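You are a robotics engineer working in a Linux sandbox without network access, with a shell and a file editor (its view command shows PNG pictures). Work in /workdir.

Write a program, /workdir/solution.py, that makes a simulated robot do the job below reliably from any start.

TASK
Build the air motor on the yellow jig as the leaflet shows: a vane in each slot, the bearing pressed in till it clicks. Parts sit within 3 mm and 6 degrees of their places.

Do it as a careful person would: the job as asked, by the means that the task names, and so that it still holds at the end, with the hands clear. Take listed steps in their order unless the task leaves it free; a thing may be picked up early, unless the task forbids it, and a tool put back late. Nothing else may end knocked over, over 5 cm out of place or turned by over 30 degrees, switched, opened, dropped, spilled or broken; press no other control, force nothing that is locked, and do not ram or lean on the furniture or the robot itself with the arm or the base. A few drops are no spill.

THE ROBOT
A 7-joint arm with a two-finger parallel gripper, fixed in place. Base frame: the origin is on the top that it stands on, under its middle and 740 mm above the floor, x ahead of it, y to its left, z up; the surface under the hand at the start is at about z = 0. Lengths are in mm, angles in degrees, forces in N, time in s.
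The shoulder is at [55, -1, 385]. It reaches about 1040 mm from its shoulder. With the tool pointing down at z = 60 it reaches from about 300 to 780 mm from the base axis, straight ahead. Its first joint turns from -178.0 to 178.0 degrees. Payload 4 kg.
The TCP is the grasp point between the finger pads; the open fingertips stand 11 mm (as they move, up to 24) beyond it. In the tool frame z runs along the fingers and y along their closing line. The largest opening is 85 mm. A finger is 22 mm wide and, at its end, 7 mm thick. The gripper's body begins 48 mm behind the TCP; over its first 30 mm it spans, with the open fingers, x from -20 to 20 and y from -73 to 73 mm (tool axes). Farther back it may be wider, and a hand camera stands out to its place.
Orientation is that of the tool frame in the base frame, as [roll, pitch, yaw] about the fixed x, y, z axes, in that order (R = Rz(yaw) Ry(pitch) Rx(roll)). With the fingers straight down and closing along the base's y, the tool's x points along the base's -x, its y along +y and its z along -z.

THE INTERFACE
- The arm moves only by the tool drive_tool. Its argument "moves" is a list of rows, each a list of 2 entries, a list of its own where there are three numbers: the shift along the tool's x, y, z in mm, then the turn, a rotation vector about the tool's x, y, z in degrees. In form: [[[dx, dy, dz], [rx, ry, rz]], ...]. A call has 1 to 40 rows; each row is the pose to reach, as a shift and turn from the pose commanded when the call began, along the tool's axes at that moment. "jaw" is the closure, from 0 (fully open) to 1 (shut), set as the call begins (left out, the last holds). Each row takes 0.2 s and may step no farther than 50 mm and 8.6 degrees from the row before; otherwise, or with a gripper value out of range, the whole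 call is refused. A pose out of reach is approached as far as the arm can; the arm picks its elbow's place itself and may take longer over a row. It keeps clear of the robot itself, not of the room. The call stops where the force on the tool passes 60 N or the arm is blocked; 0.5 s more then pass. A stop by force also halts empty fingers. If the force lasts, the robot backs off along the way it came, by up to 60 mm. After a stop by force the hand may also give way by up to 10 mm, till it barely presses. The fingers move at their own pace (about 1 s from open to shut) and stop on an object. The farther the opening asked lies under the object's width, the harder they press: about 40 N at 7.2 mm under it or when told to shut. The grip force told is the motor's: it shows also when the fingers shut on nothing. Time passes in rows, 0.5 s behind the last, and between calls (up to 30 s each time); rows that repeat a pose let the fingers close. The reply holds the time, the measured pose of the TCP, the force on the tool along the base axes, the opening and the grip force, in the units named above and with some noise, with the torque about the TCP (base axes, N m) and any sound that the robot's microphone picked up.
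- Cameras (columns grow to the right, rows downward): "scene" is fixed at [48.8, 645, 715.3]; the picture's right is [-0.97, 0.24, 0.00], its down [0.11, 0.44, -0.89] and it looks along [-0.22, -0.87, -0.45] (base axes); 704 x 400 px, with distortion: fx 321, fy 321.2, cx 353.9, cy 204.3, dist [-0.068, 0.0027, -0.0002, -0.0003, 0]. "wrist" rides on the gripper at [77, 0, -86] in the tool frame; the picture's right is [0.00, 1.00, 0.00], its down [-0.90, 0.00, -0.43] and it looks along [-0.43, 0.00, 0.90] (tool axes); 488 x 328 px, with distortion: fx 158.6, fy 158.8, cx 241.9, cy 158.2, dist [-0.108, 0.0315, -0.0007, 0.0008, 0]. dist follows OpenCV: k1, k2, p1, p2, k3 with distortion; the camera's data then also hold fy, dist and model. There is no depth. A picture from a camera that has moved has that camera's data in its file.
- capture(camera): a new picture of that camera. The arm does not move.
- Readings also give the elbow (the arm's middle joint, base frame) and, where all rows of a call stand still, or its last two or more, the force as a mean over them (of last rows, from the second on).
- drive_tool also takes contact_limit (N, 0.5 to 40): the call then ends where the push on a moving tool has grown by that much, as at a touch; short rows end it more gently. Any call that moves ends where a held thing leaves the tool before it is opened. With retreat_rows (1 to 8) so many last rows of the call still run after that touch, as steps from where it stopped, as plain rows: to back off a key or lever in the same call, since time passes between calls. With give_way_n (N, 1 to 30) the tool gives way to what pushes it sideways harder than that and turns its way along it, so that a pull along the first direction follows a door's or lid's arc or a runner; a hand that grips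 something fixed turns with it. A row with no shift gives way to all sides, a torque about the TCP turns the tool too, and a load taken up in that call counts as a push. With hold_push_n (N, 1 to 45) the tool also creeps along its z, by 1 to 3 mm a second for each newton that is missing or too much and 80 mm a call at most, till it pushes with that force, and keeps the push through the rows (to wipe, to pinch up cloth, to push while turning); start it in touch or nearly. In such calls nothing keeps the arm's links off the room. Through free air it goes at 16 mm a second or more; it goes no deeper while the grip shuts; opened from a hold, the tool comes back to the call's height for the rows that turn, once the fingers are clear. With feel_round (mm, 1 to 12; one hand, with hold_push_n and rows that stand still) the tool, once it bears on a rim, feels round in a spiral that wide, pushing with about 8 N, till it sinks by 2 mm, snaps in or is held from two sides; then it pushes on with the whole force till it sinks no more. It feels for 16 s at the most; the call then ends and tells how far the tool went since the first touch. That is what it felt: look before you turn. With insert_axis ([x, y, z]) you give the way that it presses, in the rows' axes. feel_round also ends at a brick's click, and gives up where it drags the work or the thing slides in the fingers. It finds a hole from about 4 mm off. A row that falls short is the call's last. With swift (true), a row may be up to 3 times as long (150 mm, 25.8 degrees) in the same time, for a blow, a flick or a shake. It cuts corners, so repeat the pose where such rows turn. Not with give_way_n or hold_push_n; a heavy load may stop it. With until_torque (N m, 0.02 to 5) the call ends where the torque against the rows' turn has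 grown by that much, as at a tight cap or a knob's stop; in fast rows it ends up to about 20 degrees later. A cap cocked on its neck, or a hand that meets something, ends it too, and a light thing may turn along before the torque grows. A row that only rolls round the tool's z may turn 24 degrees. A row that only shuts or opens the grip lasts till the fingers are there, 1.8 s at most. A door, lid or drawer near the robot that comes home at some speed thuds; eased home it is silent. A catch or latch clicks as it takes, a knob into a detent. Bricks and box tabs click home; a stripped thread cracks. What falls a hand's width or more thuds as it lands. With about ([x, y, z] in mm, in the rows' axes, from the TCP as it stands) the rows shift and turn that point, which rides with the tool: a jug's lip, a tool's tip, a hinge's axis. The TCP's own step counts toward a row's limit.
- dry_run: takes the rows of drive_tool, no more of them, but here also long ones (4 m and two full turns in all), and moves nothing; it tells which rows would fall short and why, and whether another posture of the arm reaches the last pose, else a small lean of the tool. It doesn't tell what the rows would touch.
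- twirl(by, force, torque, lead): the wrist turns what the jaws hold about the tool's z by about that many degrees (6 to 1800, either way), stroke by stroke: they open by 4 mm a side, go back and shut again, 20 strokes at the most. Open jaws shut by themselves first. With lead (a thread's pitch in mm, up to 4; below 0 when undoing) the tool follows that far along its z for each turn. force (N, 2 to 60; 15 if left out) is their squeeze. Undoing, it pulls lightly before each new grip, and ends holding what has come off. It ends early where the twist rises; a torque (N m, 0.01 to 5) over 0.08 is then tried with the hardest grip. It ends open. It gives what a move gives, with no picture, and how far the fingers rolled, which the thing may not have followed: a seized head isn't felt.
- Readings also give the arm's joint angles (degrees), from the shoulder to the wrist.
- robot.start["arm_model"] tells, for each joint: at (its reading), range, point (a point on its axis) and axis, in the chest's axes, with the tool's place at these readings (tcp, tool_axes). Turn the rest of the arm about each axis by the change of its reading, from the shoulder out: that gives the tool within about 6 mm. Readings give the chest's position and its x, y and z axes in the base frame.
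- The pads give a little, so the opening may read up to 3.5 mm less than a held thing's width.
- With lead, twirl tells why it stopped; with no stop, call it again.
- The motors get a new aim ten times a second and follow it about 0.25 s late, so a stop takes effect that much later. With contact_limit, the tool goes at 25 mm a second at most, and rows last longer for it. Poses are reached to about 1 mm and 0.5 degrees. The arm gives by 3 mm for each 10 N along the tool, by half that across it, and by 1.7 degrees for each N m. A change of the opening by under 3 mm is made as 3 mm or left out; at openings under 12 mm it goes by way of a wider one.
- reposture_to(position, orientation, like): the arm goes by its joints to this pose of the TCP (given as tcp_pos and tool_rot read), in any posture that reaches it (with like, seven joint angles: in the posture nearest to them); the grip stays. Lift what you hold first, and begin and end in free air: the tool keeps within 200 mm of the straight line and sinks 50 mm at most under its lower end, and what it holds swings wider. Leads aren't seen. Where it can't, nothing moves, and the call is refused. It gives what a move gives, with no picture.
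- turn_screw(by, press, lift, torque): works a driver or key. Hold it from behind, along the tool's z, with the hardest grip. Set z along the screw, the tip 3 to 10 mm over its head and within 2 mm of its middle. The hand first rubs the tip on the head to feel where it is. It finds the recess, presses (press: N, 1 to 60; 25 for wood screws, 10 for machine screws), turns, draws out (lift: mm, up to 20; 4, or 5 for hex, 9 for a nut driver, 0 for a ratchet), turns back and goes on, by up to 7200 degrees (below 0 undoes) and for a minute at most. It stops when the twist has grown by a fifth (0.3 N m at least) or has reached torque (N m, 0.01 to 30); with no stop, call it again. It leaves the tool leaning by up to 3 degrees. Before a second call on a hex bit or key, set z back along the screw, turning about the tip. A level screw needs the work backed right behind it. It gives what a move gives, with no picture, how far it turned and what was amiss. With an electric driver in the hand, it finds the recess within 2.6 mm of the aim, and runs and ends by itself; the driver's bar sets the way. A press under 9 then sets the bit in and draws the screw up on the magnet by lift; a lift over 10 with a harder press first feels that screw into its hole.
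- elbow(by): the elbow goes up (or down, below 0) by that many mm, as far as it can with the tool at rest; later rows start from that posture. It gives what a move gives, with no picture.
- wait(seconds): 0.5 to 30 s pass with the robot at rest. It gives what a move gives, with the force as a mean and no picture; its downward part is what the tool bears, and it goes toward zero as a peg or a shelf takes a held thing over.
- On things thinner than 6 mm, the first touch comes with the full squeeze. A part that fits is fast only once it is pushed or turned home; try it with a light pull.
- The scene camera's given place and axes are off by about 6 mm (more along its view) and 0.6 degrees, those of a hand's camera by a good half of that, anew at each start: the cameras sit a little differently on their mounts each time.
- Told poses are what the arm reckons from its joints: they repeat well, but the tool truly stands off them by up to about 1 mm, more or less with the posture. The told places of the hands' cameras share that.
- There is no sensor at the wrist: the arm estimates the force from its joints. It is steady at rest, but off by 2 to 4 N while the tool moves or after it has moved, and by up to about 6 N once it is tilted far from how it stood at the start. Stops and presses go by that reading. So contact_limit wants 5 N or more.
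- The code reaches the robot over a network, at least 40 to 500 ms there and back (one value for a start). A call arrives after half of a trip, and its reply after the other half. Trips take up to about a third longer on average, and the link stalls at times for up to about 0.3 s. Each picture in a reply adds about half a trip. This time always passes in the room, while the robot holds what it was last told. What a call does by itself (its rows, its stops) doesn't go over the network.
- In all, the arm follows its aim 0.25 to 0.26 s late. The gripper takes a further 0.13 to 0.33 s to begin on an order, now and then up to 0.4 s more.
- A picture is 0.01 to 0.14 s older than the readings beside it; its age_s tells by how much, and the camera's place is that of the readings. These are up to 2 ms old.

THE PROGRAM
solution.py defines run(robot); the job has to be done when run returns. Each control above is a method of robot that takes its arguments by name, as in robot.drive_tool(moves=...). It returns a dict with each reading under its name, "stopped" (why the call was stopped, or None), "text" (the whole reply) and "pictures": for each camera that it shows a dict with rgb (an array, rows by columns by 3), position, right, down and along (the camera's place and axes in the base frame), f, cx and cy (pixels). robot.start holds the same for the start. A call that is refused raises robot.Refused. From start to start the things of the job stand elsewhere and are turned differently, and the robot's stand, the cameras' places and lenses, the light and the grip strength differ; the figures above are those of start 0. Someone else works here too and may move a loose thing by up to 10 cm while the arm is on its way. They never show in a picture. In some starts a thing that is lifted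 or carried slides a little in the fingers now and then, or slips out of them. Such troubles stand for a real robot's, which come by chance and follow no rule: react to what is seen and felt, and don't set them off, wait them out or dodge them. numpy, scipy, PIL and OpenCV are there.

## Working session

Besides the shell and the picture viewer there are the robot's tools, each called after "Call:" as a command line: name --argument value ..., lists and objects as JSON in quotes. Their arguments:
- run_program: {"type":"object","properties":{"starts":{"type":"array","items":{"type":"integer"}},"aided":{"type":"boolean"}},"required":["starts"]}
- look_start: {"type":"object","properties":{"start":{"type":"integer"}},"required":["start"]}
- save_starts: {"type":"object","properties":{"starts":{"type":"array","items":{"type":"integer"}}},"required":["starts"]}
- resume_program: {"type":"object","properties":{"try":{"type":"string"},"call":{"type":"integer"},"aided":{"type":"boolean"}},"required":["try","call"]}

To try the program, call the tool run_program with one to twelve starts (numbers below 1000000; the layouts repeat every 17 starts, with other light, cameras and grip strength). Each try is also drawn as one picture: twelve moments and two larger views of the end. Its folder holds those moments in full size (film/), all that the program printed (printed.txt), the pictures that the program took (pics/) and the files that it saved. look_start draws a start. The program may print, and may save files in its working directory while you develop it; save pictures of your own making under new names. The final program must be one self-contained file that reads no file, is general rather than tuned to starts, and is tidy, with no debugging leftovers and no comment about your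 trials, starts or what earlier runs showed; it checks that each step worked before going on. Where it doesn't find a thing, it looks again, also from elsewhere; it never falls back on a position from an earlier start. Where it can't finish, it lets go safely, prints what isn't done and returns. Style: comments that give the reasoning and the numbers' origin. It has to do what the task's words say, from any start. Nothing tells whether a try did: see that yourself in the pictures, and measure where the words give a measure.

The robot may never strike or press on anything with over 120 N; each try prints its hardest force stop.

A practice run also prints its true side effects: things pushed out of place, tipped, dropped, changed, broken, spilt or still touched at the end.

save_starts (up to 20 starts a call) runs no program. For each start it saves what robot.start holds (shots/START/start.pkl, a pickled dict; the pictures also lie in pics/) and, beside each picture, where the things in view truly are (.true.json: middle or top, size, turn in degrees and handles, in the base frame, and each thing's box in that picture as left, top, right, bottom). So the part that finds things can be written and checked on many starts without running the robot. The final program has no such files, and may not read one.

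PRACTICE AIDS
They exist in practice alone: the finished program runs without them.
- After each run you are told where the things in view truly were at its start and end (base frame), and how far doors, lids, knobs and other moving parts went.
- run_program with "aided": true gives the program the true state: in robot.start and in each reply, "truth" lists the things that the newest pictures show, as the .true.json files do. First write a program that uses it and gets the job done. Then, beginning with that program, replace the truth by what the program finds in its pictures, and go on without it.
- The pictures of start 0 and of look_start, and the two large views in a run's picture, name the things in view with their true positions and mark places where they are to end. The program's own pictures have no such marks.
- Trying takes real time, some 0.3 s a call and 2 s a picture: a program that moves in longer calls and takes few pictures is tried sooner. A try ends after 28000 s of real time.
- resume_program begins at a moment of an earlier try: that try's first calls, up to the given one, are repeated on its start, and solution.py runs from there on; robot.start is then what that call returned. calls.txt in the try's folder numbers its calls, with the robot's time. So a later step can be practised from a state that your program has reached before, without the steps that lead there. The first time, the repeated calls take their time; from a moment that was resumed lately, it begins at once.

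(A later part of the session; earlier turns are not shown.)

```bash
cd /workdir && ls -la . src dev && wc -l src/*.py && cat src/10_head.py
```

```text
.:
total 128
drwxr-xr-x  9 agent agent  4096 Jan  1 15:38 .
drwxr-xr-x 22 root  root   4096 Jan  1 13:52 ..
drwxr-xr-x  2 agent agent  4096 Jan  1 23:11 __pycache__
drwxr-xr-x  4 agent agent  4096 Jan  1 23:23 dev
drwxr-xr-x  2 agent agent  4096 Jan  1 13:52 pics
drwxr-xr-x 82 agent agent  4096 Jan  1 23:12 runs
drwxr-xr-x 19 agent agent  4096 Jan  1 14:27 shots
-rw-r--r--  1 agent agent 90513 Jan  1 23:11 solution.py
drwxr-xr-x  2 agent agent  4096 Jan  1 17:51 src
drwxr-xr-x  3 agent agent  4096 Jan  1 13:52 start0

dev:
total 10656
drwxr-xr-x 4 agent agent    4096 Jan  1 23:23 .
drwxr-xr-x 9 agent agent    4096 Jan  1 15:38 ..
-rw-r--r-- 1 agent agent    4608 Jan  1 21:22 dv.py
-rw-r--r-- 1 agent agent    2529 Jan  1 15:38 e1.py
-rw-r--r-- 1 agent agent     848 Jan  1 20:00 e10.py
-rw-r--r-- 1 agent agent    1026 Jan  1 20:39 e11.py
-rw-r--r-- 1 agent agent     787 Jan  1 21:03 e12.py
-rw-r--r-- 1 agent agent    2078 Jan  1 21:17 e13.py
-rw-r--r-- 1 agent agent     922 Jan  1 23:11 e14.py
-rw-r--r-- 1 agent agent    2051 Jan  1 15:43 e2.py
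-rw-r--r-- 1 agent agent    3095 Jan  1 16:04 e3.py
-rw-r--r-- 1 agent agent    1248 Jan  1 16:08 e4.py
-rw-r--r-- 1 agent agent    1340 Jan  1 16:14 e5.py
-rw-r--r-- 1 agent agent    1527 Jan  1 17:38 e6.py
-rw-r--r-- 1 agent agent    1969 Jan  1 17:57 e7.py
-rw-r--r-- 1 agent agent    2110 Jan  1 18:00 e8.py
-rw-r--r-- 1 agent agent    1289 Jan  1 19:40 e9.py
-rw-r--r-- 1 agent agent     265 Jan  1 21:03 ed.py
-rwxr-xr-x 1 agent agent     210 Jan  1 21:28 final.sh
-rw-r--r-- 1 agent agent     196 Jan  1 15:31 fix1.pkl
-rw-r--r-- 1 agent agent    2550 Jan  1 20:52 hook.py
-rw-r--r-- 1 agent agent     414 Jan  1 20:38 joints.py
-rw-r--r-- 1 agent agent     406 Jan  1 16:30 lay.py
-rw-r--r-- 1 agent agent    2273 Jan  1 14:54 lib0.py
-rw-r--r-- 1 agent agent    1480 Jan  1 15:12 lib1.py
-rw-r--r-- 1 agent agent 1234758 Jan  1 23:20 m.png
-rw-r--r-- 1 agent agent 1412355 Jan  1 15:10 m1.png
-rwxr-xr-x 1 agent agent     185 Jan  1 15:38 mk.sh
-rw-r--r-- 1 agent agent     739 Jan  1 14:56 mont.py
-rw-r--r-- 1 agent agent     196 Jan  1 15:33 mount1.pkl
-rw-r--r-- 1 agent agent     666 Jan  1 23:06 moved.py
-rw-r--r-- 1 agent agent     689 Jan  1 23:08 moved2.py
-rw-r--r-- 1 agent agent    1199 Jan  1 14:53 ov.py
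-rw-r--r-- 1 agent agent 3938546 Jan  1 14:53 ov_s.png
-rw-r--r-- 1 agent agent 4021449 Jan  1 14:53 ov_w.png
-rw-r--r-- 1 agent agent     597 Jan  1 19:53 radii.py
drwxr-xr-x 2 agent agent    4096 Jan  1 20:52 src_v1
drwxr-xr-x 2 agent agent    4096 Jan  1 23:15 src_v2
-rw-r--r-- 1 agent agent   12205 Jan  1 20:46 strays.pkl
-rw-r--r-- 1 agent agent    1185 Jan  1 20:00 sum.py
-rw-r--r-- 1 agent agent    1608 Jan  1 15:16 t1.py
-rw-r--r-- 1 agent agent     815 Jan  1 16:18 t10.py
-rw-r--r-- 1 agent agent     959 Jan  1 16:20 t11.py
-rw-r--r-- 1 agent agent    1054 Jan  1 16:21 t12.py
-rw-r--r-- 1 agent agent     930 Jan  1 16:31 t13.py
-rw-r--r-- 1 agent agent    1096 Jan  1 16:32 t14.py
-rw-r--r-- 1 agent agent    1350 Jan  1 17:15 t15.py
-rw-r--r-- 1 agent agent    1926 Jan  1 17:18 t16.py
-rw-r--r-- 1 agent agent     515 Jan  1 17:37 t17.py
-rw-r--r-- 1 agent agent     519 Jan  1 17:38 t18.py
-rw-r--r-- 1 agent agent     251 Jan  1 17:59 t19.py
-rw-r--r-- 1 agent agent     717 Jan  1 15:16 t2.py
-rw-r--r-- 1 agent agent     490 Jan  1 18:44 t20.py
-rw-r--r-- 1 agent agent    1698 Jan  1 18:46 t21.py
-rw-r--r-- 1 agent agent     711 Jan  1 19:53 t22.py
-rw-r--r-- 1 agent agent    1046 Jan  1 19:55 t23.py
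-rw-r--r-- 1 agent agent    1158 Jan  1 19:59 t24.py
-rw-r--r-- 1 agent agent     572 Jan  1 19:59 t25.py
-rw-r--r-- 1 agent agent     765 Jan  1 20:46 t26.py
-rw-r--r-- 1 agent agent    1487 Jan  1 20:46 t27.py
-rw-r--r-- 1 agent agent     373 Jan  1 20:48 t28.py
-rw-r--r-- 1 agent agent     871 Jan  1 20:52 t29.py
-rw-r--r-- 1 agent agent    2687 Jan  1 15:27 t3.py
-rw-r--r-- 1 agent agent     182 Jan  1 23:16 t30.py
-rw-r--r-- 1 agent agent    1369 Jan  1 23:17 t31.py
-rw-r--r-- 1 agent agent    1365 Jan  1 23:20 t32.py
-rw-r--r-- 1 agent agent     934 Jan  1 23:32 t33.py
-rw-r--r-- 1 agent agent    1200 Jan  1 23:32 t34.py
-rw-r--r-- 1 agent agent     707 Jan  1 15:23 t4.py
-rw-r--r-- 1 agent agent     571 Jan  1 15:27 t5.py
-rw-r--r-- 1 agent agent    3267 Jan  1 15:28 t6.py
-rw-r--r-- 1 agent agent    2828 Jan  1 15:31 t7.py
-rw-r--r-- 1 agent agent     923 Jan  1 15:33 t8.py
-rw-r--r-- 1 agent agent    3540 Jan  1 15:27 vis0.py

src:
total 120
drwxr-xr-x 2 agent agent  4096 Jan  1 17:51 .
drwxr-xr-x 9 agent agent  4096 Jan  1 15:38 ..
-rw-r--r-- 1 agent agent  6757 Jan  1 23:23 10_head.py
-rw-r--r-- 1 agent agent 13562 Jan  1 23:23 20_view.py
-rw-r--r-- 1 agent agent  4705 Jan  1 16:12 30_jig.py
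-rw-r--r-- 1 agent agent  5231 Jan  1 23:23 35_parts.py
-rw-r--r-- 1 agent agent 10418 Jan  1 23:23 36_kinds.py
-rw-r--r-- 1 agent agent  5605 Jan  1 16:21 37_chart.py
-rw-r--r-- 1 agent agent 10133 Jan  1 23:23 40_arm.py
-rw-r--r-- 1 agent agent  2956 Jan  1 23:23 50_setup.py
-rw-r--r-- 1 agent agent 13956 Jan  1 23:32 60_bench.py
-rw-r--r-- 1 agent agent 20100 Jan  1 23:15 70_job.py
  191 src/10_head.py
  272 src/20_view.py
   94 src/30_jig.py
   96 src/35_parts.py
  200 src/36_kinds.py
   98 src/37_chart.py
  196 src/40_arm.py
   56 src/50_setup.py
  245 src/60_bench.py
  392 src/70_job.py
 1840 total
"""Builds the air motor on the yellow jig, in the leaflet's order: rotor, cylinder,
six vanes, end plate, bearing.

Everything is found with the hand camera. Its mount is off by several millimetres,
so it is first calibrated on the jig. Parts are then measured by fitting their edges,
on the bench and again in the fingers, and each one is felt into place.
Lengths are in mm, angles in degrees, forces in N.
"""
from collections import namedtuple
from contextlib import suppress
from dataclasses import dataclass
from functools import lru_cache

import cv2
import numpy as np
from scipy import ndimage
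from scipy.spatial.transform import Rotation

# The jig, measured by touch and from close pictures. Its x runs along the base plate,
# its y to the back of the bench; the dowel pin stands in front, on the label's side.
JIG_HALF = (65.3, 42.2)
JIG_BASE_TOP = 8.0
JIG_FLOOR = 42.0            # the grey plate that the motor stands on
JIG_RIM_TOP, JIG_RIM_R = 47.0, 33.0
PIN_AT, PIN_TOP = 23.0, 92.0

# The parts, from close pictures. Each has its origin in the middle of its underside,
# z up and, if it has a dowel hole, that hole at y = -PIN_AT like the jig's pin.
ROTOR_R, PINION_LEN, ROTOR_FACE, ROTOR_LEN = 17.7, 22.0, 60.0, 76.0
SLOT_WIDTH, SHAFT_R, PINION_R = 4.0, 5.0, 6.3
SHAFT_MIDDLE = (ROTOR_FACE + ROTOR_LEN) / 2
CYLINDER_R, CYLINDER_LEN, BORE_R, BORE_SHIFT = 27.0, 38.0, 21.0, 2.4
PLATE_R, BOSS_R, PLATE_FLANGE, PLATE_LEN = 27.0, 16.4, 7.0, 15.0
BEARING_R, BEARING_LEN = 13.0, 8.0
VANE_WIDTH, VANE_THICK, VANE_LEN = 10.0, 3.0, 38.0
VANE_PLACE = 12.7           # a vane's middle from the rotor's axis, when flush with its side
RACK_HALF, RACK_TOP, RACK_PITCH, RACK_FLOOR = (110.0, 20.0), 19.0, 36.0, 6.0
BLOCK_HALF, BLOCK_TOP = (40.0, 35.0), 29.0      # a wooden block that the job doesn't need
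MOTOR_FACE = JIG_FLOOR + CYLINDER_LEN   # top of rotor body, vanes and cylinder when home
MOTOR_TOP = JIG_FLOOR - PINION_LEN + ROTOR_LEN

# The robot, from its description and its arm model.
STAND_R = 125.0             # its round foot, from pictures
JAW_SPAN = 85.0
FINGER_HALF = 11.0
CAMERA_AT = np.array([77.0, 0.0, -86.0])
CAMERA_AXES = np.array([[0.0, 1.0, 0.0], [-0.9023, 0.0, -0.431], [-0.431, 0.0, 0.9023]])

ORIGIN, UP = np.zeros(3), np.array([0.0, 0.0, 1.0])


class Stuck(Exception):
    """The job can't go on; the message says what was seen or felt."""


class Trouble(Stuck):
    """A step did not work out, but may be tried again."""


class Missed(Trouble):
    """The fingers didn't get hold of a part."""


# ---------------------------------------------------------------- geometry

def turn(axis, angle):
    return Rotation.from_euler(axis, angle, degrees=True).as_matrix()


def rotation(vector):
    return Rotation.from_rotvec(vector, degrees=True).as_matrix()


def rotation_vector(matrix):
    return Rotation.from_matrix(matrix).as_rotvec(degrees=True)


def wrap(angle, period=360.0):
    return (angle + period / 2) % period - period / 2


def towards(angle):
    """Level unit vector(s) at a compass angle about z."""
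    a = np.radians(angle)
    return np.stack([np.cos(a), np.sin(a), np.zeros_like(a)], -1)


def bearing_of(vector):
    return float(np.degrees(np.arctan2(vector[1], vector[0])))


def apart(a, b):
    """Level distance between two points."""
    return float(np.hypot(a[0] - b[0], a[1] - b[1]))


class Pose:
    """A place p and axes R; `a @ b` chains poses, `a(points)` maps points."""

    def __init__(self, p=(0.0, 0.0, 0.0), R=np.eye(3)):
        self.p, self.R = np.array(p, float), R

    def __matmul__(self, other):
        return Pose(self.p + self.R @ other.p, self.R @ other.R)

    def __call__(self, points):
        return np.asarray(points, float) @ self.R.T + self.p

    def inverse(self):
        return Pose(-self.R.T @ self.p, self.R.T)

    def shifted(self, by):
        return Pose(self.p + by, self.R)

    def at_height(self, z):
        return Pose([self.p[0], self.p[1], z], self.R)

    def swung(self, vector, pivot):
        """Turned by a rotation vector in the base axes, about one of its own points."""
        return Pose(self(pivot), rotation(vector) @ self.R) @ Pose(-pivot)

    @property
    def yaw(self):
        return bearing_of(self.R[:, 0])


def differ(a, b, shift, angle):
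    """Whether two poses are more than this shift or this angle apart."""
    return np.linalg.norm(a.p - b.p) > shift or np.linalg.norm(rotation_vector(a.R.T @ b.R)) > angle


def standing(x, y, z, yaw=0.0):
    return Pose([x, y, z], turn("z", yaw))


def lying(point, along, direction, roll, pitch=0.0):
    """A part on its side, its top end pointing in that compass direction. The point is
    on its axis, `along` from its underside."""
    axes = turn("z", direction) @ turn("y", 90.0 - pitch) @ turn("z", roll)
    return Pose(point - along * axes[:, 2], axes)


def is_upright(pose):
    return pose.R[2, 2] > 0.999


def is_lying(pose):
    return abs(pose.R[2, 2]) < 0.5


def is_overturned(pose):
    return pose.R[2, 2] < -0.5


def hand(p, heading, tilt=0.0):
    """The tool pointing down, its camera looking towards `heading`. A positive tilt,
    about the closing line, leans the wrist that way and brings the camera over the TCP."""
    return Pose(p, turn("z", heading) @ turn("y", tilt) @ np.diag([-1.0, 1.0, -1.0]))


def heading_and_tilt(pose):
    heading = bearing_of(pose.R[:, 1]) - 90.0
    fingers = pose.R[:, 2]
    return heading, float(np.degrees(np.arctan2(-fingers @ towards(heading), -fingers[2])))


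def tip_reach(opening):
    """How far the fingertips stand beyond the TCP. They swing on 57 mm links;
    the curve matches touches on the bench at five openings to 0.2 mm."""
    swing = np.arcsin((opening / 2 - 5.4) / 57.15)
    return 24.3 - 57.15 * (1 - np.cos(swing)) * 0.975


def hand_boxes(opening):
    """The gripper as boxes (low corner, high corner) in the tool frame: its body, and on
    each side the fingertip, the finger, its knuckle and the outer link that bulges above it."""
    half, tip = opening / 2, tip_reach(opening)
    boxes = [((-20, -40, -78), (20, 40, -48)), ((-38, -42, -110), (38, 42, -72))]
    for low, high in (((-FINGER_HALF, half, tip - 10), (FINGER_HALF, half + 7, tip)),
                      ((-FINGER_HALF, half, tip - 38), (FINGER_HALF, half + 14, tip - 10)),
                      ((-18, half, -60), (18, half + 32, tip - 36)),
                      ((-12, half, -100), (12, 66 + half / 5, -42))):
        boxes.append((low, high))
        boxes.append(((low[0], -high[1], low[2]), (high[0], -low[1], high[2])))
    return boxes


def corners(low, high):
    return np.array([[x, y, z] for x in (low[0], high[0]) for y in (low[1], high[1])
                     for z in (low[2], high[2])], float)
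```

```bash
cd /workdir && cat src/70_job.py
```

```text
# ---------------------------------------------------------------- handling

# Where to try a vane, along and across its slot, which leaves it 1 and 0.5 of play each way.
TAPS = sorted(((1.3 * i, 0.8 * j) for i in range(-2, 3) for j in range(-3, 4)),
              key=lambda tap: np.hypot(*tap))[:21]


def crowding(pose, grip, solids):
    """The cost of a hand pose for the little room round it; infinite if there is none."""
    room = gap(pose(hand_points(grip.width, grip.opening)), solids)
    return np.inf if room < 2.0 else 0.7 * max(10.0 - room, 0.0)


def plan(grips, pose, goals, solids):
    """The best grip for bringing a part from its pose to one of the goals, and that goal; or None."""
    options = []
    for grip in grips:
        cost = grip.cost + strain(pose @ grip.pose)
        if np.isfinite(cost):
            options += [(cost + strain(goal @ grip.pose), grip, goal) for goal in goals]
    best, least, at_pick = None, np.inf, {}
    for cost, grip, goal in sorted(options, key=lambda option: option[0]):
        if cost >= least:       # crowding, which is slow to work out, can only add to it
            break
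        if id(grip) not in at_pick:
            at_pick[id(grip)] = crowding(pose @ grip.pose, grip, solids)
        cost += at_pick[id(grip)]
        if cost < least:
            cost += crowding(goal @ grip.pose, grip, solids)
        if cost < least:
            best, least = (grip, goal), cost
    return best


class Fitter:
    """Takes parts from the bench and puts them into the motor."""

    def __init__(self, arm):
        self.arm = arm
        self.bench = Bench(arm)
        self.kind = self.grip = self.origin = None  # the part in hand, and where it was taken
        self.held = None                            # its pose in the tool frame
        self.missed = None                          # where a vane was last reached for in vain

    def holding(self):
        return self.held is not None and abs(self.arm.opening - self.grip.width) < min(2.5, self.grip.width / 2)

    def check_hold(self):
        if not self.holding():
            raise Trouble("the %s is not in the fingers" % self.kind.name)

    def hold_as(self, held):
        self.held, self.arm.load = held, self.kind.hull(held)

    def take(self, kind, pose, grip):
        arm, goal = self.arm, pose @ grip.pose
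        self.kind, self.grip, self.origin = kind, grip, pose
        arm.travel(arm.raised(goal), jaw=closure(grip.opening))
        if kind is VANE and is_lying(pose):
            goal = goal.shifted(-1.5 * UP)      # so low a thing is only caught with the tips on the bench
        left = arm.lower(goal)
        log('take: left %.1f' % left, 'err', arm.pose.p - goal.p, 'F', arm.reply['wrist_force'])  # dev
        if left > 2.5:
            raise Missed("the fingers met something on the way to the " + kind.name)
        arm.jaws(0.0)
        held = arm.pose.inverse() @ pose
        # The fingers have pushed the part to their middle.
        self.hold_as(held.shifted([0.0, -kind.middle(held)[1], 0.0]))
        log('  shut', arm.opening)  # dev
        if not self.holding():
            raise Missed("the fingers didn't shut on the " + kind.name)
        if kind is not VANE:    # too little of a vane shows between the fingers
            self.look_at_hold(first=True)

    def look_at_hold(self, first=False):
        """Measures the part in the fingers, where it may have been pushed or have slid."""
        view = self.arm.look()
        tool, kind = self.arm.pose, self.kind
        expected = tool @ self.held
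        edges = LYING_ROTOR_EDGES if is_lying(expected) else kind.edges
        if first:       # it still stands on the bench
            pose, _ = scan([view], edges, [expected], 3.0, 0.5)
            pose, share = fit_standing([view], edges, pose, spin=3.0)
        else:
            pose, _ = scan([view], edges, [expected], 12.0, 0.5, axes=np.array([UP, 0.1 * tool.R[:, 1]]))
            pose, share = fit_free([view], edges, pose, kind.length, (0.7, 0.7, 2.0), (1.0, 1.0, 2.0))
        log('  hold', 'first' if first else 'hover', 'share %.2f' % share, 'shift', tool.R.T @ (pose.p - expected.p), 'turn', Rotation.from_matrix(tool.R.T @ pose.R @ expected.R.T @ tool.R).as_rotvec(degrees=True), truth(view, kind, expected))  # dev
        view.meta(kind.name, expected)  # dev
        # Up in the air one picture is less sure, so only a clear slide is taken over.
        if share > 0.6 and (first or np.linalg.norm(kind.middle(pose) - kind.middle(expected)) > 2.0):
            self.hold_as(tool.inverse() @ pose)

    def carry(self, goal):
        """Brings the held part over a goal, and checks that it came along."""
        self.arm.carry(goal @ self.held.inverse(), self.bench.things(without=self.origin))
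        self.check_hold()

    def let_go(self):
        arm = self.arm
        if self.holding():
            self.bench.guesses[self.kind] = [arm.pose @ self.held]
        self.held, arm.load = None, np.zeros((0, 3))
        arm.jaws(self.grip.opening)
        arm.move(arm.raised(arm.aim))

    def set_down(self, goal):
        self.carry(goal)
        self.arm.lower(goal.shifted(-2.0 * UP) @ self.held.inverse())
        self.let_go()

    def set_in(self, goal):
        """Lowers the part to its goal. Where it comes to bear on a rim, the hand feels round."""
        arm, kind = self.arm, self.kind
        # Brought in a little to the back, the rotor need not be lifted over the dowel pin.
        self.carry(goal.shifted(20.0 * self.bench.jig.R[:, 1]) if kind is ROTOR else goal)
        for attempt, spin in enumerate((0.0, 2.5, -2.5)):
            target = goal @ standing(0, 0, -1.5, spin) @ self.held.inverse()
            left = arm.lower(target) - 1.5
            log('set_in', kind.name, attempt, 'left %.1f' % left, 'err', (arm.pose.p - target.p)[:2], 'F', arm.reply['wrist_force'])  # dev
            for _ in range(2):
                if left > 2.5 and self.holding():
                    arm.feel_round(3.0, 8.0)
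                    before, left = left, arm.pose.p[2] - target.p[2] - 1.5
                    log('  left %.1f' % left, 'err', (arm.pose.p - target.p)[:2])  # dev
                    if before - left < 2.0:
                        break
            self.check_hold()
            if left < 2.5:
                self.let_go()
                self.bench.guesses[kind] = [goal.at_height(kind.home)]
                return
            arm.lift(4.0)
            self.look_at_hold()
        raise Trouble("the %s doesn't go in" % kind.name)

    def tap_in(self, goal):
        """Tries a vane at a slot and, while it lands on the lip, a little to each side."""
        arm = self.arm
        self.carry(goal)
        for along, across in TAPS:
            target = goal @ Pose([along, across, 0.0]) @ self.held.inverse()
            left = arm.lower(target)
            log('tap', (along, across), 'z %.0f' % goal.p[2], 'left %.1f' % left, 'F', goal.R.T @ arm.reply['wrist_force'])  # dev
            self.check_hold()
            if left < 5.0:      # on the lip it would be 9 at least
                return self.let_go()
            arm.lift(3.0)
        raise Trouble("the vane doesn't go into its slot")

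    def resting_poses(self, kind, pose):
        """Where a part can be put down to take it anew: a vane from the rack in another of its
        slots, anything else as it lies or stands now, but turned every way on a free spot."""
        bench = self.bench
        if kind is VANE and pose.R[2, 2] > 0.99:
            return [slot @ standing(0, 0, 0, yaw) for slot in bench.empty_slots() for yaw in (0, 180)]
        middle = kind.middle(pose)
        spot = bench.free_spot(middle) + (middle[2] - kind.hull(pose)[:, 2].min()) * UP
        return [standing(*spot, angle) @ pose.shifted(-middle) for angle in range(0, 360, 30)]

    def route(self, kind, pose, goals):
        """A grip and one of the goals; or, if no grip serves both for taking the part and for
        putting it in, a grip and a place to rest it where one does. None if neither exists."""
        solids = self.bench.solids(without=pose)
        grips = grips_on(kind, pose)
        return (plan(grips, pose, goals, solids)
                or plan(grips, pose, [rest for rest in self.resting_poses(kind, pose)
                                      if plan(grips_on(kind, rest), rest, goals, solids)], solids))

    def bring(self, kind, pose, route):
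        """Takes a part and puts it at the route's end; if that fails, back on the bench."""
        if not route:
            raise Trouble("there is no room to take hold of the " + kind.name)
        grip, goal = route
        log('route', kind.name, 'w', grip.width, grip.opening, 'to', goal.p, [(round(twist_of(p @ grip.pose)), round(heading_and_tilt(p @ grip.pose)[1])) for p in (pose, goal)])  # dev
        try:
            self.take(kind, pose, grip)
            if kind is VANE and abs(goal.R[2, 2]) > 0.99:
                self.tap_in(goal)
            elif apart(goal.p, self.bench.jig.p) < 1.0:
                self.set_in(goal)
            else:
                self.set_down(goal)
        except Trouble:
            if self.holding():
                self.set_down(pose)
            else:
                self.let_go()
            raise

    # ------------------------------------------------------------ the leaflet's steps

    def is_home(self, kind, pose):
        off = self.bench.jig.inverse() @ pose
        return (np.hypot(*off.p[:2]) < 2.0 and off.p[2] < kind.release + 2.5 and off.p[2] > kind.home - 3.0
                and not is_lying(pose) and (kind.period < 360 or abs(wrap(off.yaw)) < 5.0))

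    def fit_part(self, kind):
        """Brings a round part to the jig, until close pictures show it in its place."""
        bench = self.bench
        goals = [bench.jig @ standing(0, 0, kind.release, yaw) for yaw in range(0, 360, kind.period)]
        for _ in range(8):
            pose = bench.locate(kind)
            if self.is_home(kind, pose):
                bench.built[kind] = standing(*bench.jig(kind.home * UP), pose.yaw)
                return
            try:
                self.bring(kind, pose, self.route(kind, pose, goals))
            except Trouble as trouble:
                print("trying again:", trouble)
        raise Trouble("the %s won't go into its place" % kind.name)

    def look_into_motor(self):
        """Gives a vane's place in each empty slot, for the rotor as it is turned now, and the
        place of a vane that has fallen across the motor, or None."""
        bench = self.bench
        rotor = bench.built[ROTOR]
        views = bench.views_of(rotor(ROTOR_FACE * UP))
        poses = [standing(*rotor.p, rotor.yaw + d) for d in range(-30, 30, 4)]
        seen, share = fit_standing(views, ROTOR_EDGES, scan(views, ROTOR_EDGES, poses, 1.5, 0.75)[0])
        bench.built[ROTOR] = standing(*rotor.p, seen.yaw)
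        # The rotor's play in the jig is about as large as the pictures' error, so both count alike.
        face = (rotor.p + seen.p) / 2 + ROTOR_FACE * UP
        slots, litter = [], []
        W, X = [], []  # dev
        for yaw in seen.yaw + np.arange(0.0, 360.0, 60.0):
            # A vane covers this stretch wherever it stands in its slot; the shaft may hide it in one view.
            stretch = face + np.outer(np.linspace(13.0, 16.5, 5), towards(yaw))
            if best_of(warmth_on_motor(views, face, stretch)) < 0.09:
                slots.append(standing(*face + VANE_PLACE * towards(yaw), yaw))
            W.append(round(100 * best_of(warmth_on_motor(views, face, stretch))))  # dev
            for radius, aside in ((14.0, 30.0), (25.0, 0.0), (25.0, 30.0)):
                point = face + radius * towards(yaw + aside) + VANE_THICK * UP
                X.append(min(warmth_on_motor(views, face, point[None])))  # dev
                if all(warmth > 0.25 for warmth in warmth_on_motor(views, face, point[None])):
                    litter.append(point - VANE_THICK * UP)
        log('motor', (bench.jig.inverse() @ seen).p[:2], 'yaw %.1f' % wrap(seen.yaw - bench.jig.yaw, 60), 'share %.2f' % share, W, 'litter %.2f' % max(X), vanes_in(views, bench.jig))  # dev
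        return slots, np.mean(litter, 0) if litter else None

    def drag(self, pose):
        """Draws a fallen vane 35 mm into the open, under the shut fingertips."""
        arm, solids = self.arm, self.bench.solids()
        hull = VANE.hull(pose)
        body = np.linspace(hull[::2], hull[1::2], 7).reshape(-1, 3)
        body[:, 2] = hull[:, 2].min() + VANE_THICK      # so that what it lies on doesn't count

        def room(way):
            return (sum(gap(body + share * way, solids) for share in (0.15, 0.5, 1.0))
                    - 0.1 * abs(apart(pose.p + way, SHOULDER) - 470.0))
        way = max(35.0 * towards(np.array(ALL_ROUND, float)), key=room)
        route = plan(list(presses_on(pose)), pose, [pose.shifted(way)], solids)
        if not route:
            raise Trouble("there is no room to get at the fallen vane")
        start = pose @ route[0].pose
        arm.travel(arm.raised(start), jaw=1.0)
        left = arm.lower(start.shifted(-6.0 * UP)) - 6.0
        log('drag', way, 'lean %.0f' % heading_and_tilt(start)[1], 'left %.1f' % left)  # dev
        arm.wipe(way, 8.0)
        log('  dragged', arm.pose.p - start.p, arm.reply['wrist_force'], arm.reply['stopped'])  # dev
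        arm.move(arm.raised(arm.aim))
        log('  err', arm.pose.p - arm.aim.p)  # dev
        self.bench.guesses[VANE] = [route[1]]

    def bring_vane(self, pose, route):
        """Brings a vane along its route. If there is none, or if this vane has been missed
        at this same place before, a lying one is drawn elsewhere first."""
        bench, middle = self.bench, VANE.middle(pose)
        again = self.missed is not None and np.linalg.norm(middle - self.missed) < 4.0
        bench.guesses[VANE], self.missed = [pose], None
        if is_lying(pose) and (again or not route):
            return self.drag(pose)
        slot = {k for k, place in enumerate(bench.rack_slots()) if np.linalg.norm(place.p - pose.p) < 1.0}
        try:
            self.bring(VANE, pose, route)
        except Missed:
            self.missed = middle
            if not again:       # the rack may just have been moved
                slot = set()
            raise
        finally:
            bench.racked -= slot

    def clear_motor(self, place):
        """Takes a vane that has fallen on the motor down to the bench."""
        pose = self.bench.measure(VANE, lying(place, VANE_LEN / 2, 0.0, 90.0))
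        if pose:
            self.bring_vane(pose, plan(grips_on(VANE, pose), pose, self.resting_poses(VANE, pose),
                                       self.bench.solids()))
        return bool(pose)

    def fit_vane(self, slots):
        """Brings one vane to one of these slots, or a step on the way there."""
        bench = self.bench
        bench.locate("rack")

        def play(slot):     # how far the bore lets a vane stray outward from its place
            return BORE_R + BORE_SHIFT * slot.R[:, 0] @ bench.jig.R[:, 1] - VANE_PLACE - VANE_WIDTH / 2
        slots = sorted(slots, key=play)
        choices = [slot.at_height(VANE.release) for slot in slots]
        if len(bench.racked) < len(slots):
            pose = bench.locate(VANE)       # one has fallen; it goes first, as it may be in the way
        else:
            # The roomy slots get the nearest vanes: only an upright hand can nip them.
            pose = min(bench.racked_vanes(), key=lambda vane: apart(vane.p, SHOULDER))
        if not is_lying(pose) and play(slots[-1]) > 2.5:
            choices.insert(0, slots[-1].at_height(VANE_LOW_RELEASE))
        routes = (self.route(VANE, pose, [slot @ standing(0, 0, 0, yaw) @ end for yaw in (0, 180)
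                                          for end in (Pose(), END_FOR_END)]) for slot in choices)
        self.bring_vane(pose, next(filter(None, routes), None))
        bench.guesses[VANE] = [pose for pose in bench.guesses[VANE] if apart(pose.p, bench.jig.p) > BORE_R]

    def turn_rotor(self, angle):
        """Turns the rotor by its shaft. Open by 16, the fingers pass inside the dowel pin."""
        arm, top = self.arm, self.bench.built[ROTOR](ROTOR_LEN * UP)
        start = hand(top + (tip_reach(2 * SHAFT_R) - 10.0) * UP, bearing_of(top - SHOULDER) + 180.0)
        arm.travel(arm.raised(start), jaw=closure(16.0))
        try:
            if arm.lower(start) > 2.5:
                raise Trouble("the fingers met something on the way to the shaft")
            arm.jaws(0.0)
            log('turn %.0f' % angle, 'w', arm.opening, 'err', arm.pose.p - start.p, 'F', arm.reply['wrist_force'], arm.reply['ft_torque'])  # dev
            end = Pose(start.p, turn("z", angle) @ start.R)
            arm.move(end, until_torque=0.4)
            log('  turned', arm.pose.p - start.p, round(wrap(arm.pose.yaw - end.yaw), 1), 'F', arm.reply['wrist_force'], arm.reply['ft_torque'])  # dev
        finally:
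            arm.jaws(16.0)
            arm.move(arm.raised(arm.aim))

    def fit_vanes(self):
        """Fills the slots till the pictures show a vane in each. If the rotor has been nudged
        round meanwhile, it is turned back; not for a trifle, as turning works the vanes outward."""
        bench = self.bench
        for _ in range(40):
            try:
                slots, litter = self.look_into_motor()
                askew = wrap(bench.built[ROTOR].yaw - bench.jig.yaw, 60.0)
                if litter is not None and self.clear_motor(litter):
                    continue
                if abs(askew) > 4.0:
                    self.turn_rotor(-askew)
                elif slots:
                    self.fit_vane(slots)
                else:
                    return
            except Trouble as trouble:
                print("trying again:", trouble)
        raise Trouble("not all six vanes are in")

    def press_bearing(self):
        """Presses with a fingertip on either side of the shaft, till the bearing clicks."""
        arm, opening = self.arm, 15.0
        top = self.bench.jig((MOTOR_FACE + PLATE_LEN + tip_reach(opening)) * UP)
        for twist in (0.0, 90.0, -45.0):
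            home = hand(top, bearing_of(top - SHOULDER) + 180.0 + twist)
            arm.travel(arm.raised(home), jaw=closure(opening))
            left = arm.lower(home.shifted(-UP))
            log('press: touch %.1f' % (left - 1), 'err', (arm.pose.p - home.p)[:2])  # dev
            clicked = self.push(home)
            arm.move(arm.raised(home))
            if clicked:
                return
        raise Trouble("the bearing doesn't click")

    def push(self, home):
        """The arm gives about 1 mm for 2 N, so aiming lower and lower raises the force slowly."""
        arm = self.arm
        for _ in range(20):
            step = arm.aim.inverse() @ home.at_height(arm.aim.p[2] - 2.0)
            arm.note(arm.robot.drive_tool(moves=[[step.p.tolist(), [0, 0, 0]]] * 3))
            arm.aim = arm.pose if arm.reply["stopped"] else arm.aim.shifted(arm.aim.R @ step.p)
            log('  push', arm.pose.p - home.p, arm.reply['wrist_force'], arm.reply.get('heard', ''))  # dev
            if "snap" in str(arm.reply.get("heard")):
                return True
            if arm.reply["stopped"] or abs(arm.reply["wrist_force"][2]) > 53.0:
                break
        return False


def run(robot):
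    arm = Arm(robot)
    todo = ["rotor", "cylinder", "vanes", "end plate", "bearing", "pressing the bearing in"]
    try:
        fitter = Fitter(arm)
        for step in (lambda: fitter.fit_part(ROTOR), lambda: fitter.fit_part(CYLINDER), fitter.fit_vanes,
                     lambda: fitter.fit_part(PLATE), lambda: fitter.fit_part(BEARING), fitter.press_bearing):
            step()
            todo.pop(0)
        print("The motor is built.")
    except (Trouble, robot.Refused) as trouble:
        print("Stopped: %s. Not done: %s." % (trouble, ", ".join(todo)))
    arm.move(arm.raised(arm.aim, 200.0), jaw=0.0)
```

```bash
cd /workdir && cat src/60_bench.py src/50_setup.py
```

```text
# ---------------------------------------------------------------- what is where

# Places in the jig's frame to look down on. From 280 mm a picture covers 800 by 550 and shows
# the bearing 15 pixels wide. The second round looks from in between and farther out.
SURVEYS = ([(-220, 60), (-220, -170), (-20, -170), (-20, 80), (180, 80), (180, -170), (360, -150), (360, 80)],
           [(-300, 120), (-120, -50), (-150, -280), (80, -280), (80, -50), (80, 130), (280, -40),
            (300, -280), (440, -40)])
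BENCH_TOP = post(Pose(), 5000.0, -1.0)
STAND = post(Pose(), STAND_R + 27.0, 300.0)     # the arm refuses to bring the hand any nearer


class Bench:
    """Knows where things were last seen, looks for them, and says which poses are free."""

    def __init__(self, arm):
        self.arm = arm
        self.jig = measure_jig(arm, search_jig(arm))
        self.built = {}                 # kind: its pose in the motor
        self.guesses = {"rack": []}     # kind: where it may be, the likeliest pose first
        self.racked = set(range(6))     # the rack's slots that should still hold a vane
        self.survey(SURVEYS[0])

    def survey(self, spots):
        """Charts the bench. The profiles are the parts' brightness from the middle outward."""
        views = [look_down_on(self.arm, self.jig([x, y, 0.0]), 280.0) for x, y in spots]
        for pose in self.racked_vanes():    # smeared, they would pass for vanes that have fallen
            for view in views:
                view.ignore(pose(corners((-7.0, -3.5, RACK_TOP - RACK_FLOOR), (7.0, 3.5, VANE_LEN + 2.0))))
        chart = Chart(views, self.jig)
        shaft_end = [(4.5, 180), (6, 100), (12, 50)]

        def upright(*looks):
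            return [(score, standing(*point)) for score, point in chart.round_things(*looks)]
        found = {
            ROTOR: upright(ROTOR_LEN, "grey", shaft_end)
            + [(score, lying(point + ROTOR_R * UP, SHAFT_MIDDLE, 0.0, 0.0))
               for score, point in chart.round_things(ROTOR_R, "grey", shaft_end)],
            CYLINDER: upright(CYLINDER_LEN, "grey", [(19, 20), (22, 80), (27, 150), (32, 85)])
            + upright(45.0, "grey", [(19, 160), (27, 100), (40, 80)]),      # on its side it is a bright patch
            PLATE: upright(BEARING_LEN, "red", [(27, 100), (35, 0)]),
            BEARING: upright(BEARING_LEN, "r", [(5.2, 30), (7.6, 160), (10.7, 80), (12.9, 160), (16, 90)]),
            VANE: [(score, lying(pose.p, VANE_LEN / 2, pose.yaw, 90.0)) for score, pose in
                   chart.oblong_things(chart.tinted(BEARING_LEN, 0.45, 0.15), VANE_LEN / 2, VANE_WIDTH / 2, 4)],
            "rack": chart.oblong_things(chart.tinted(RACK_TOP, 0.27, 0.15), *RACK_HALF),
            "block": chart.oblong_things(chart.tinted(BLOCK_TOP, 0.27, 0.15), *BLOCK_HALF)}
        log('survey', {getattr(k, 'name', k): [round(s, 2) for s, p in sorted(v, key=lambda f: -f[0])[:2]] for k, v in found.items() if k not in self.built})  # dev
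        self.guesses = {kind: [pose for _, pose in sorted(scored, key=lambda f: -f[0])]
                        for kind, scored in found.items()}
        self.leaflet = chart.leaflet

    def rack_slots(self):
        return [rack @ slot for rack in self.guesses["rack"][:1] for slot in RACK_SLOTS]

    def racked_vanes(self):
        return [slot for k, slot in enumerate(self.rack_slots()) if k in self.racked]

    def empty_slots(self):
        return [slot for k, slot in enumerate(self.rack_slots()) if k not in self.racked]

    def things(self, without=None):
        """All that stands on the bench, but for the part whose pose is `without`."""
        jig = self.jig
        solids = [Solid(jig, JIG_HALF, 0.0, JIG_BASE_TOP), post(jig, JIG_RIM_R, JIG_RIM_TOP),
                  post(jig @ Pose([0, -PIN_AT, 0]), 1.75, PIN_TOP)]
        solids += [post(jig @ Pose([x, 0, 0]), 8.0, 15.0) for x in (-50, 50)]       # its bolts
        if self.leaflet:    # 420 by 328, leaning back at 54 degrees; grown by 15
            solids.append(Solid(self.leaflet @ Pose(R=turn("x", 54.0)) @ Pose([0, 164, 0]), (210, 164), 15.0, 15.0))
        solids += [Solid(block, BLOCK_HALF, 2.0, BLOCK_TOP) for block in self.guesses["block"][:1]]
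        solids += [Solid(rack, RACK_HALF, 0.5, RACK_TOP) for rack in self.guesses["rack"][:1]]
        parts = [(kind, pose) for kind in (ROTOR, CYLINDER, PLATE, BEARING)
                 for pose in ([self.built[kind]] if kind in self.built else self.guesses[kind][:1])]
        for kind, pose in parts + [(VANE, pose) for pose in self.racked_vanes()]:
            if without is None or np.linalg.norm(pose.p - without.p) > 1.0:
                solids += solids_of(kind, pose)
        return solids

    def solids(self, without=None):
        return [BENCH_TOP, STAND] + self.things(without)

    def views_of(self, point, count=2):
        """Close pictures of a point from different sides. They are taken about 30 degrees off
        the vertical, as the metal parts mirror the dark gripper when seen from straight above."""
        solids, options = self.solids(), []
        for tilt, ahead in ((0, 3), (10, 13), (-10, -7), (20, 20), (-20, -17), (-30, -22), (30, 20), (40, 20)):
            for twist in range(-120, 121, 30):
                for distance in range(160, 290, 10):
                    pose = viewpoint(point, distance, twist, tilt, ahead)
                    if (within_reach(pose) and self.arm.raised(pose, ROTOR_LEN + 5.0).p[2] == pose.p[2]
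                            and gap(pose(hand_points(JAW_SPAN)), solids) > 30.0):
                        hidden = gap(np.linspace(point, pose(CAMERA_AT), 20)[3:], solids) < 5.0
                        options.append((strain(pose) + abs(tilt) / 5 + distance / 20 + 10 * hidden, twist, pose))
                        break
        views, twists = [], []
        for _ in range(count if options else 0):
            _, twist, pose = min(options, key=lambda o: o[0] + sum(max(90 - abs(o[1] - t), 0) / 10 for t in twists))
            self.arm.travel(pose, jaw=0.0)
            views.append(self.arm.look())
            twists.append(twist)
        return views

    def measure(self, kind, guess):
        """The thing's pose from close pictures, or None if it isn't near the guess. Where there
        is no such thing, up to half of the edge points fit by chance, and more for the plain rack."""
        if kind == "rack":
            views = self.views_of(guess(RACK_TOP * UP))
            pose, share = measure_rack(views, guess) if views else (None, 0.0)
            log('measure rack', pose.p, round(pose.yaw, 1), 'share %.2f' % share)  # dev
            return pose if share > 0.75 else None
        point = kind.middle(guess) + 5.0 * UP if kind is VANE else guess((kind.length - 8.0) * UP)
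        views = self.views_of(point, 3 if kind is VANE else 2)
        if not views:
            return None
        if kind is VANE:
            fits = measure_fallen_vane(views, kind.middle(guess))
            fits += [measure_racked_vane(views, slot) for slot in self.empty_slots() if apart(slot.p, point) < 30.0]
        else:
            fits = measure_round(views, kind, np.r_[point[:2], kind.hull(guess)[:, 2].min()])
        pose, share = max(fits, key=lambda found: found[1])
        log('measure', kind.name, kind.middle(pose), round(pose.yaw, 1), 'share %.2f' % share, 'tilt %.0f roll %.0f' % (np.degrees(np.arccos(pose.R[2, 2].clip(-1, 1))), np.degrees(np.arcsin(min(abs(pose.R[2, 0]), 1)))) * int(pose.R[2, 2] < .999), truth(views[-1], kind, pose), [round(s, 2) for p, s in fits])  # dev
        return pose if share > 0.58 else None

    def locate(self, kind):
        """Measures a thing where it was last seen; if it isn't there, searches the bench anew."""
        for spots in (None,) + SURVEYS:
            if spots:
                self.survey(spots)
            for guess in self.guesses[kind][:5]:
                pose = self.measure(kind, guess)
                if pose:
                    self.guesses[kind] = [pose]
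                    return pose
        raise Stuck("can't find the " + getattr(kind, "name", kind))

    def free_spot(self, near):
        """The place with most room round it, well within reach and close to `near`."""
        solids = self.things()
        spots = [self.jig([x, y, 0.0]) for x in range(-200, 301, 20) for y in range(-240, 141, 20)]
        return max((spot for spot in spots if 380.0 < apart(spot, SHOULDER) < 560.0),
                   key=lambda spot: min(gap(spot[None], solids), 90.0) - 0.05 * apart(spot, near))


def best_of(values):
    return max((value for value in values if np.isfinite(value)), default=-1.0)


def warmth_on_motor(views, face, points):
    """How much warmer than the cylinder's steel these points are, as a share of the steel's
    brightness: about -0.05 for an empty slot and 0.2 to 0.5 for a vane."""
    steel, warmth = face + 25.0 * towards(np.arange(0, 360, 10)), []
    for view in views:
        red, blue = (np.median(view.sample(channel, view.project(steel))) for channel in "rb")
        warmth.append(np.mean(view.values("r", points) / red - view.values("b", points) / blue))
    return warmth


def settled(kind, pose):
    """Pictures tell heights only to about 2 mm, so a part that is that near to the top of
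    the bench, the jig's base, the rack, the block or the motor is taken to rest on it."""
    lowest = kind.hull(pose)[:, 2].min()
    sink = min((lowest - top for top in (0.0, JIG_BASE_TOP, RACK_TOP, BLOCK_TOP, MOTOR_FACE)), key=abs)
    return pose.shifted(-sink * UP) if abs(sink) < 3.5 else pose


def measure_rack(views, guess):
    poses = [standing(*guess.p, guess.yaw + d) for d in (-4, -2, 0, 2, 4)]
    return fit_standing(views, RACK_EDGES, scan(views, RACK_EDGES, poses, 12.0, 1.5)[0])


def measure_racked_vane(views, slot):
    """The slot gives the pose. With next to nothing to search, far fewer edges fit by chance
    than in the other fits (a quarter at most), which the added share makes up for."""
    pose, _ = scan(views, RACKED_VANE_EDGES, [slot], 2.0, 0.5)
    return slot, fit_standing(views, RACKED_VANE_EDGES, pose, spin=3.0)[1] + 0.15


def over_ground(kind, poses, ground, rises):
    return [pose.shifted(ground + (rise - kind.hull(pose)[:, 2].min()) * UP) for pose in poses for rise in rises]


def best_turn(views, kind, edges, pose, reach):
    poses = [pose @ standing(*ORIGIN, yaw) for yaw in range(0, kind.period, 5)]
    return scan(views, edges, poses, reach, 0.75)[0]


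def fit_level(views, kind, edges, pose):
    """Fits a part that doesn't lean, and its height too unless it is down on the bench."""
    pose, share = fit_standing(views, edges, pose, rise=4.0)
    return fit_standing(views, edges, settled(kind, pose)) if kind.hull(pose)[:, 2].min() < 12.0 else (pose, share)


def measure_upright(views, kind, ground):
    """The part may stand higher than guessed: on the jig's base, or not quite home."""
    edges, fits = kind.looks[0].edges, []
    for rise in (0.0, 4.0, 8.0):
        poses = [standing(*ground + rise * UP, k * kind.period / 8) for k in range(8)]
        pose, _ = scan(views, edges, poses, 12.0, 1.5)
        fits.append(fit_level(views, kind, edges, best_turn(views, kind, edges, pose, 1.5)))
    return fits


def measure_tumbled(views, kind, look, ground):
    """A part that has about this look may rest on something or lean on it. Gives a level fit
    and a leaning one, which has to be clearly better to count, being so much freer."""
    edges, pivot = look.edges, np.vstack([edge.points for edge in look.edges])[:, 2].mean() * UP
    level, _ = scan(views, edges, over_ground(kind, look.poses, ground, range(0, 25, 6)), 18.0, 2.25, span=1.5)
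    poses = [level.swung([x, y, 0], pivot).shifted(rise * UP) for rise in (-4, 0, 4)
             for x in range(-40, 41, 8) for y in range(-40, 41, 8) if np.hypot(x, y) < 42]
    pose, _ = scan(views, edges, poses, 6.0, 1.5, span=1.5)
    pose, share = fit_free(views, edges, best_turn(views, kind, edges, pose, 3.0), pivot[2])
    axis = pose.R[:, 2]
    lean = wrap(np.degrees(np.arccos(axis[2].clip(-1.0, 1.0))), 90.0)
    level = settled(kind, pose.swung(-lean * towards(bearing_of(axis) + 90.0), pivot))
    return [fit_level(views, kind, edges, best_turn(views, kind, edges, level, 3.0)), (pose, share - 0.1)]


def measure_round(views, kind, ground):
    """Goes on to the less likely looks only while the part isn't plain to see. The order also
    matters because an upright plate has all the edges of an overturned one."""
    fits = measure_upright(views, kind, ground)
    for look, enough in zip(kind.looks, (0.75, 0.6)):
        if max(share for _, share in fits) < enough:
            fits += measure_tumbled(views, kind, look, ground)
    return fits


def measure_fallen_vane(views, near):
    """It may lie on top of something, or lean on it with one end. Gives a fit for it lying
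    flat and one for it on edge."""
    half, ground = VANE_LEN / 2, MOTOR_FACE if near[2] > JIG_RIM_TOP else 0.0
    poses = [lying(np.array([near[0], near[1], ground + z]), half, a, 90.0)
             for z in range(2, 35, 4) for a in range(0, 180, 9)]
    pose, _ = scan(views, VANE_EDGES, poses, 15.0, 2.5, span=2.0)
    middle, direction, fits = VANE.middle(pose), bearing_of(pose.R[:, 2]), []
    for roll in (90.0, 0.0):
        poses = [lying(middle + z * UP, half, direction + a, roll, pitch)
                 for z in (-3, 0, 3) for a in (-4, 0, 4) for pitch in range(-50, 51, 10)]
        pose, _ = scan(views, VANE_EDGES, poses, 3.0, 1.5, span=1.5)
        pose, _ = fit_free(views, VANE_EDGES, pose, half, (3, 3, 3), (5, 5, 0.1))
        upward = pose.R[:, 2] * np.sign(pose.R[2, 2])
        pitch = np.degrees(np.arcsin(upward[2]))
        pose = lying(VANE.middle(pose), half, bearing_of(upward), roll, pitch if pitch > 7.0 else 0.0)
        fits.append(fit_standing(views, VANE_EDGES, settled(VANE, pose), spin=5.0))
    return fits


# ---------------------------------------------------------------- getting one's bearings

def search_jig(arm):
    """The jig's rough pose: from the first picture, else from a sweep round the robot.
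    The sweep keeps the starting height and stays near the robot, where there is room."""
    def views():
        yield View(arm.robot.start["pictures"]["wrist"], arm.pose.p, arm.opening, arm.mount)
        azimuth, height = bearing_of(arm.pose.p - SHOULDER), max(arm.pose.p[2], 300.0)
        side = -np.sign(azimuth) or 1.0
        for swing in (25, 0, 50, -25, 75, -50, 100, 125):
            outward = azimuth + side * swing
            twist = np.copysign(90.0, arm.reply["joint angles"][6])  # the picture's width lies outward
            arm.travel(hand(SHOULDER + 400.0 * towards(outward), outward + 180.0 + twist).at_height(height))
            yield arm.look()

    for view in views():
        jig, strength = spot_jig(view)
        if strength > 6.0:      # the jig scores about 8, other yellow things under 4
            return jig
    raise Trouble("the yellow jig is not to be seen")


def measure_jig(arm, rough):
    """Calibrates the camera on the jig and gives the jig's pose. Looks from all round, near
    and far, straight and aslant, keep the mount's shift and its turn apart."""
    side = np.copysign(1.0, arm.reply["joint angles"][6])
    views = []
    for twist, distance, tilt, ahead in ((135, 270, 0, -15), (135, 205, 20, 0), (90, 205, 0, -25),
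                                         (45, 205, 0, 5), (0, 210, -15, -5), (-45, 260, 0, -30),
                                         (-90, 205, 20, 0), (-135, 205, 0, 5)):
        pose = arm.raised(viewpoint(rough([0, 0, 30]), distance, side * twist, tilt, ahead), PIN_TOP + 14.0)
        if within_reach(pose):
            # The way to the first of them may lead over the leaflet, so it keeps its height.
            arm.travel(pose, SAFE_Z if views else max(arm.aim.p[2] - 30.0, SAFE_Z))
            views.append(arm.look())
    if len(views) < 4:
        raise Trouble("the arm can't look at the jig from enough sides")
    jig, arm.mount, share = calibrate(views, rough)
    log('jig', jig.p, round(jig.yaw, 1), 'mount', arm.mount, 'share %.2f' % share)  # dev
    if share < 0.6:
        raise Trouble("the pictures of the jig don't agree")
    return label_to_front(views, jig)


def look_down_on(arm, point, distance):
    """A picture from about straight above a point, or from the nearest place within reach."""
    outward = towards(bearing_of(point - SHOULDER))
    for shift in sorted(range(-300, 301, 30), key=abs):
        for tilt, ahead in ((15, -10), (25, 0), (0, -20), (-10, -25)):
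            pose = viewpoint(point + shift * outward, distance, 0.0, tilt, ahead)
            if within_reach(pose) and apart(pose.p, SHOULDER) > 260.0:
                arm.travel(pose)
                return arm.look()
    raise Trouble("the arm can't look at the bench")
```

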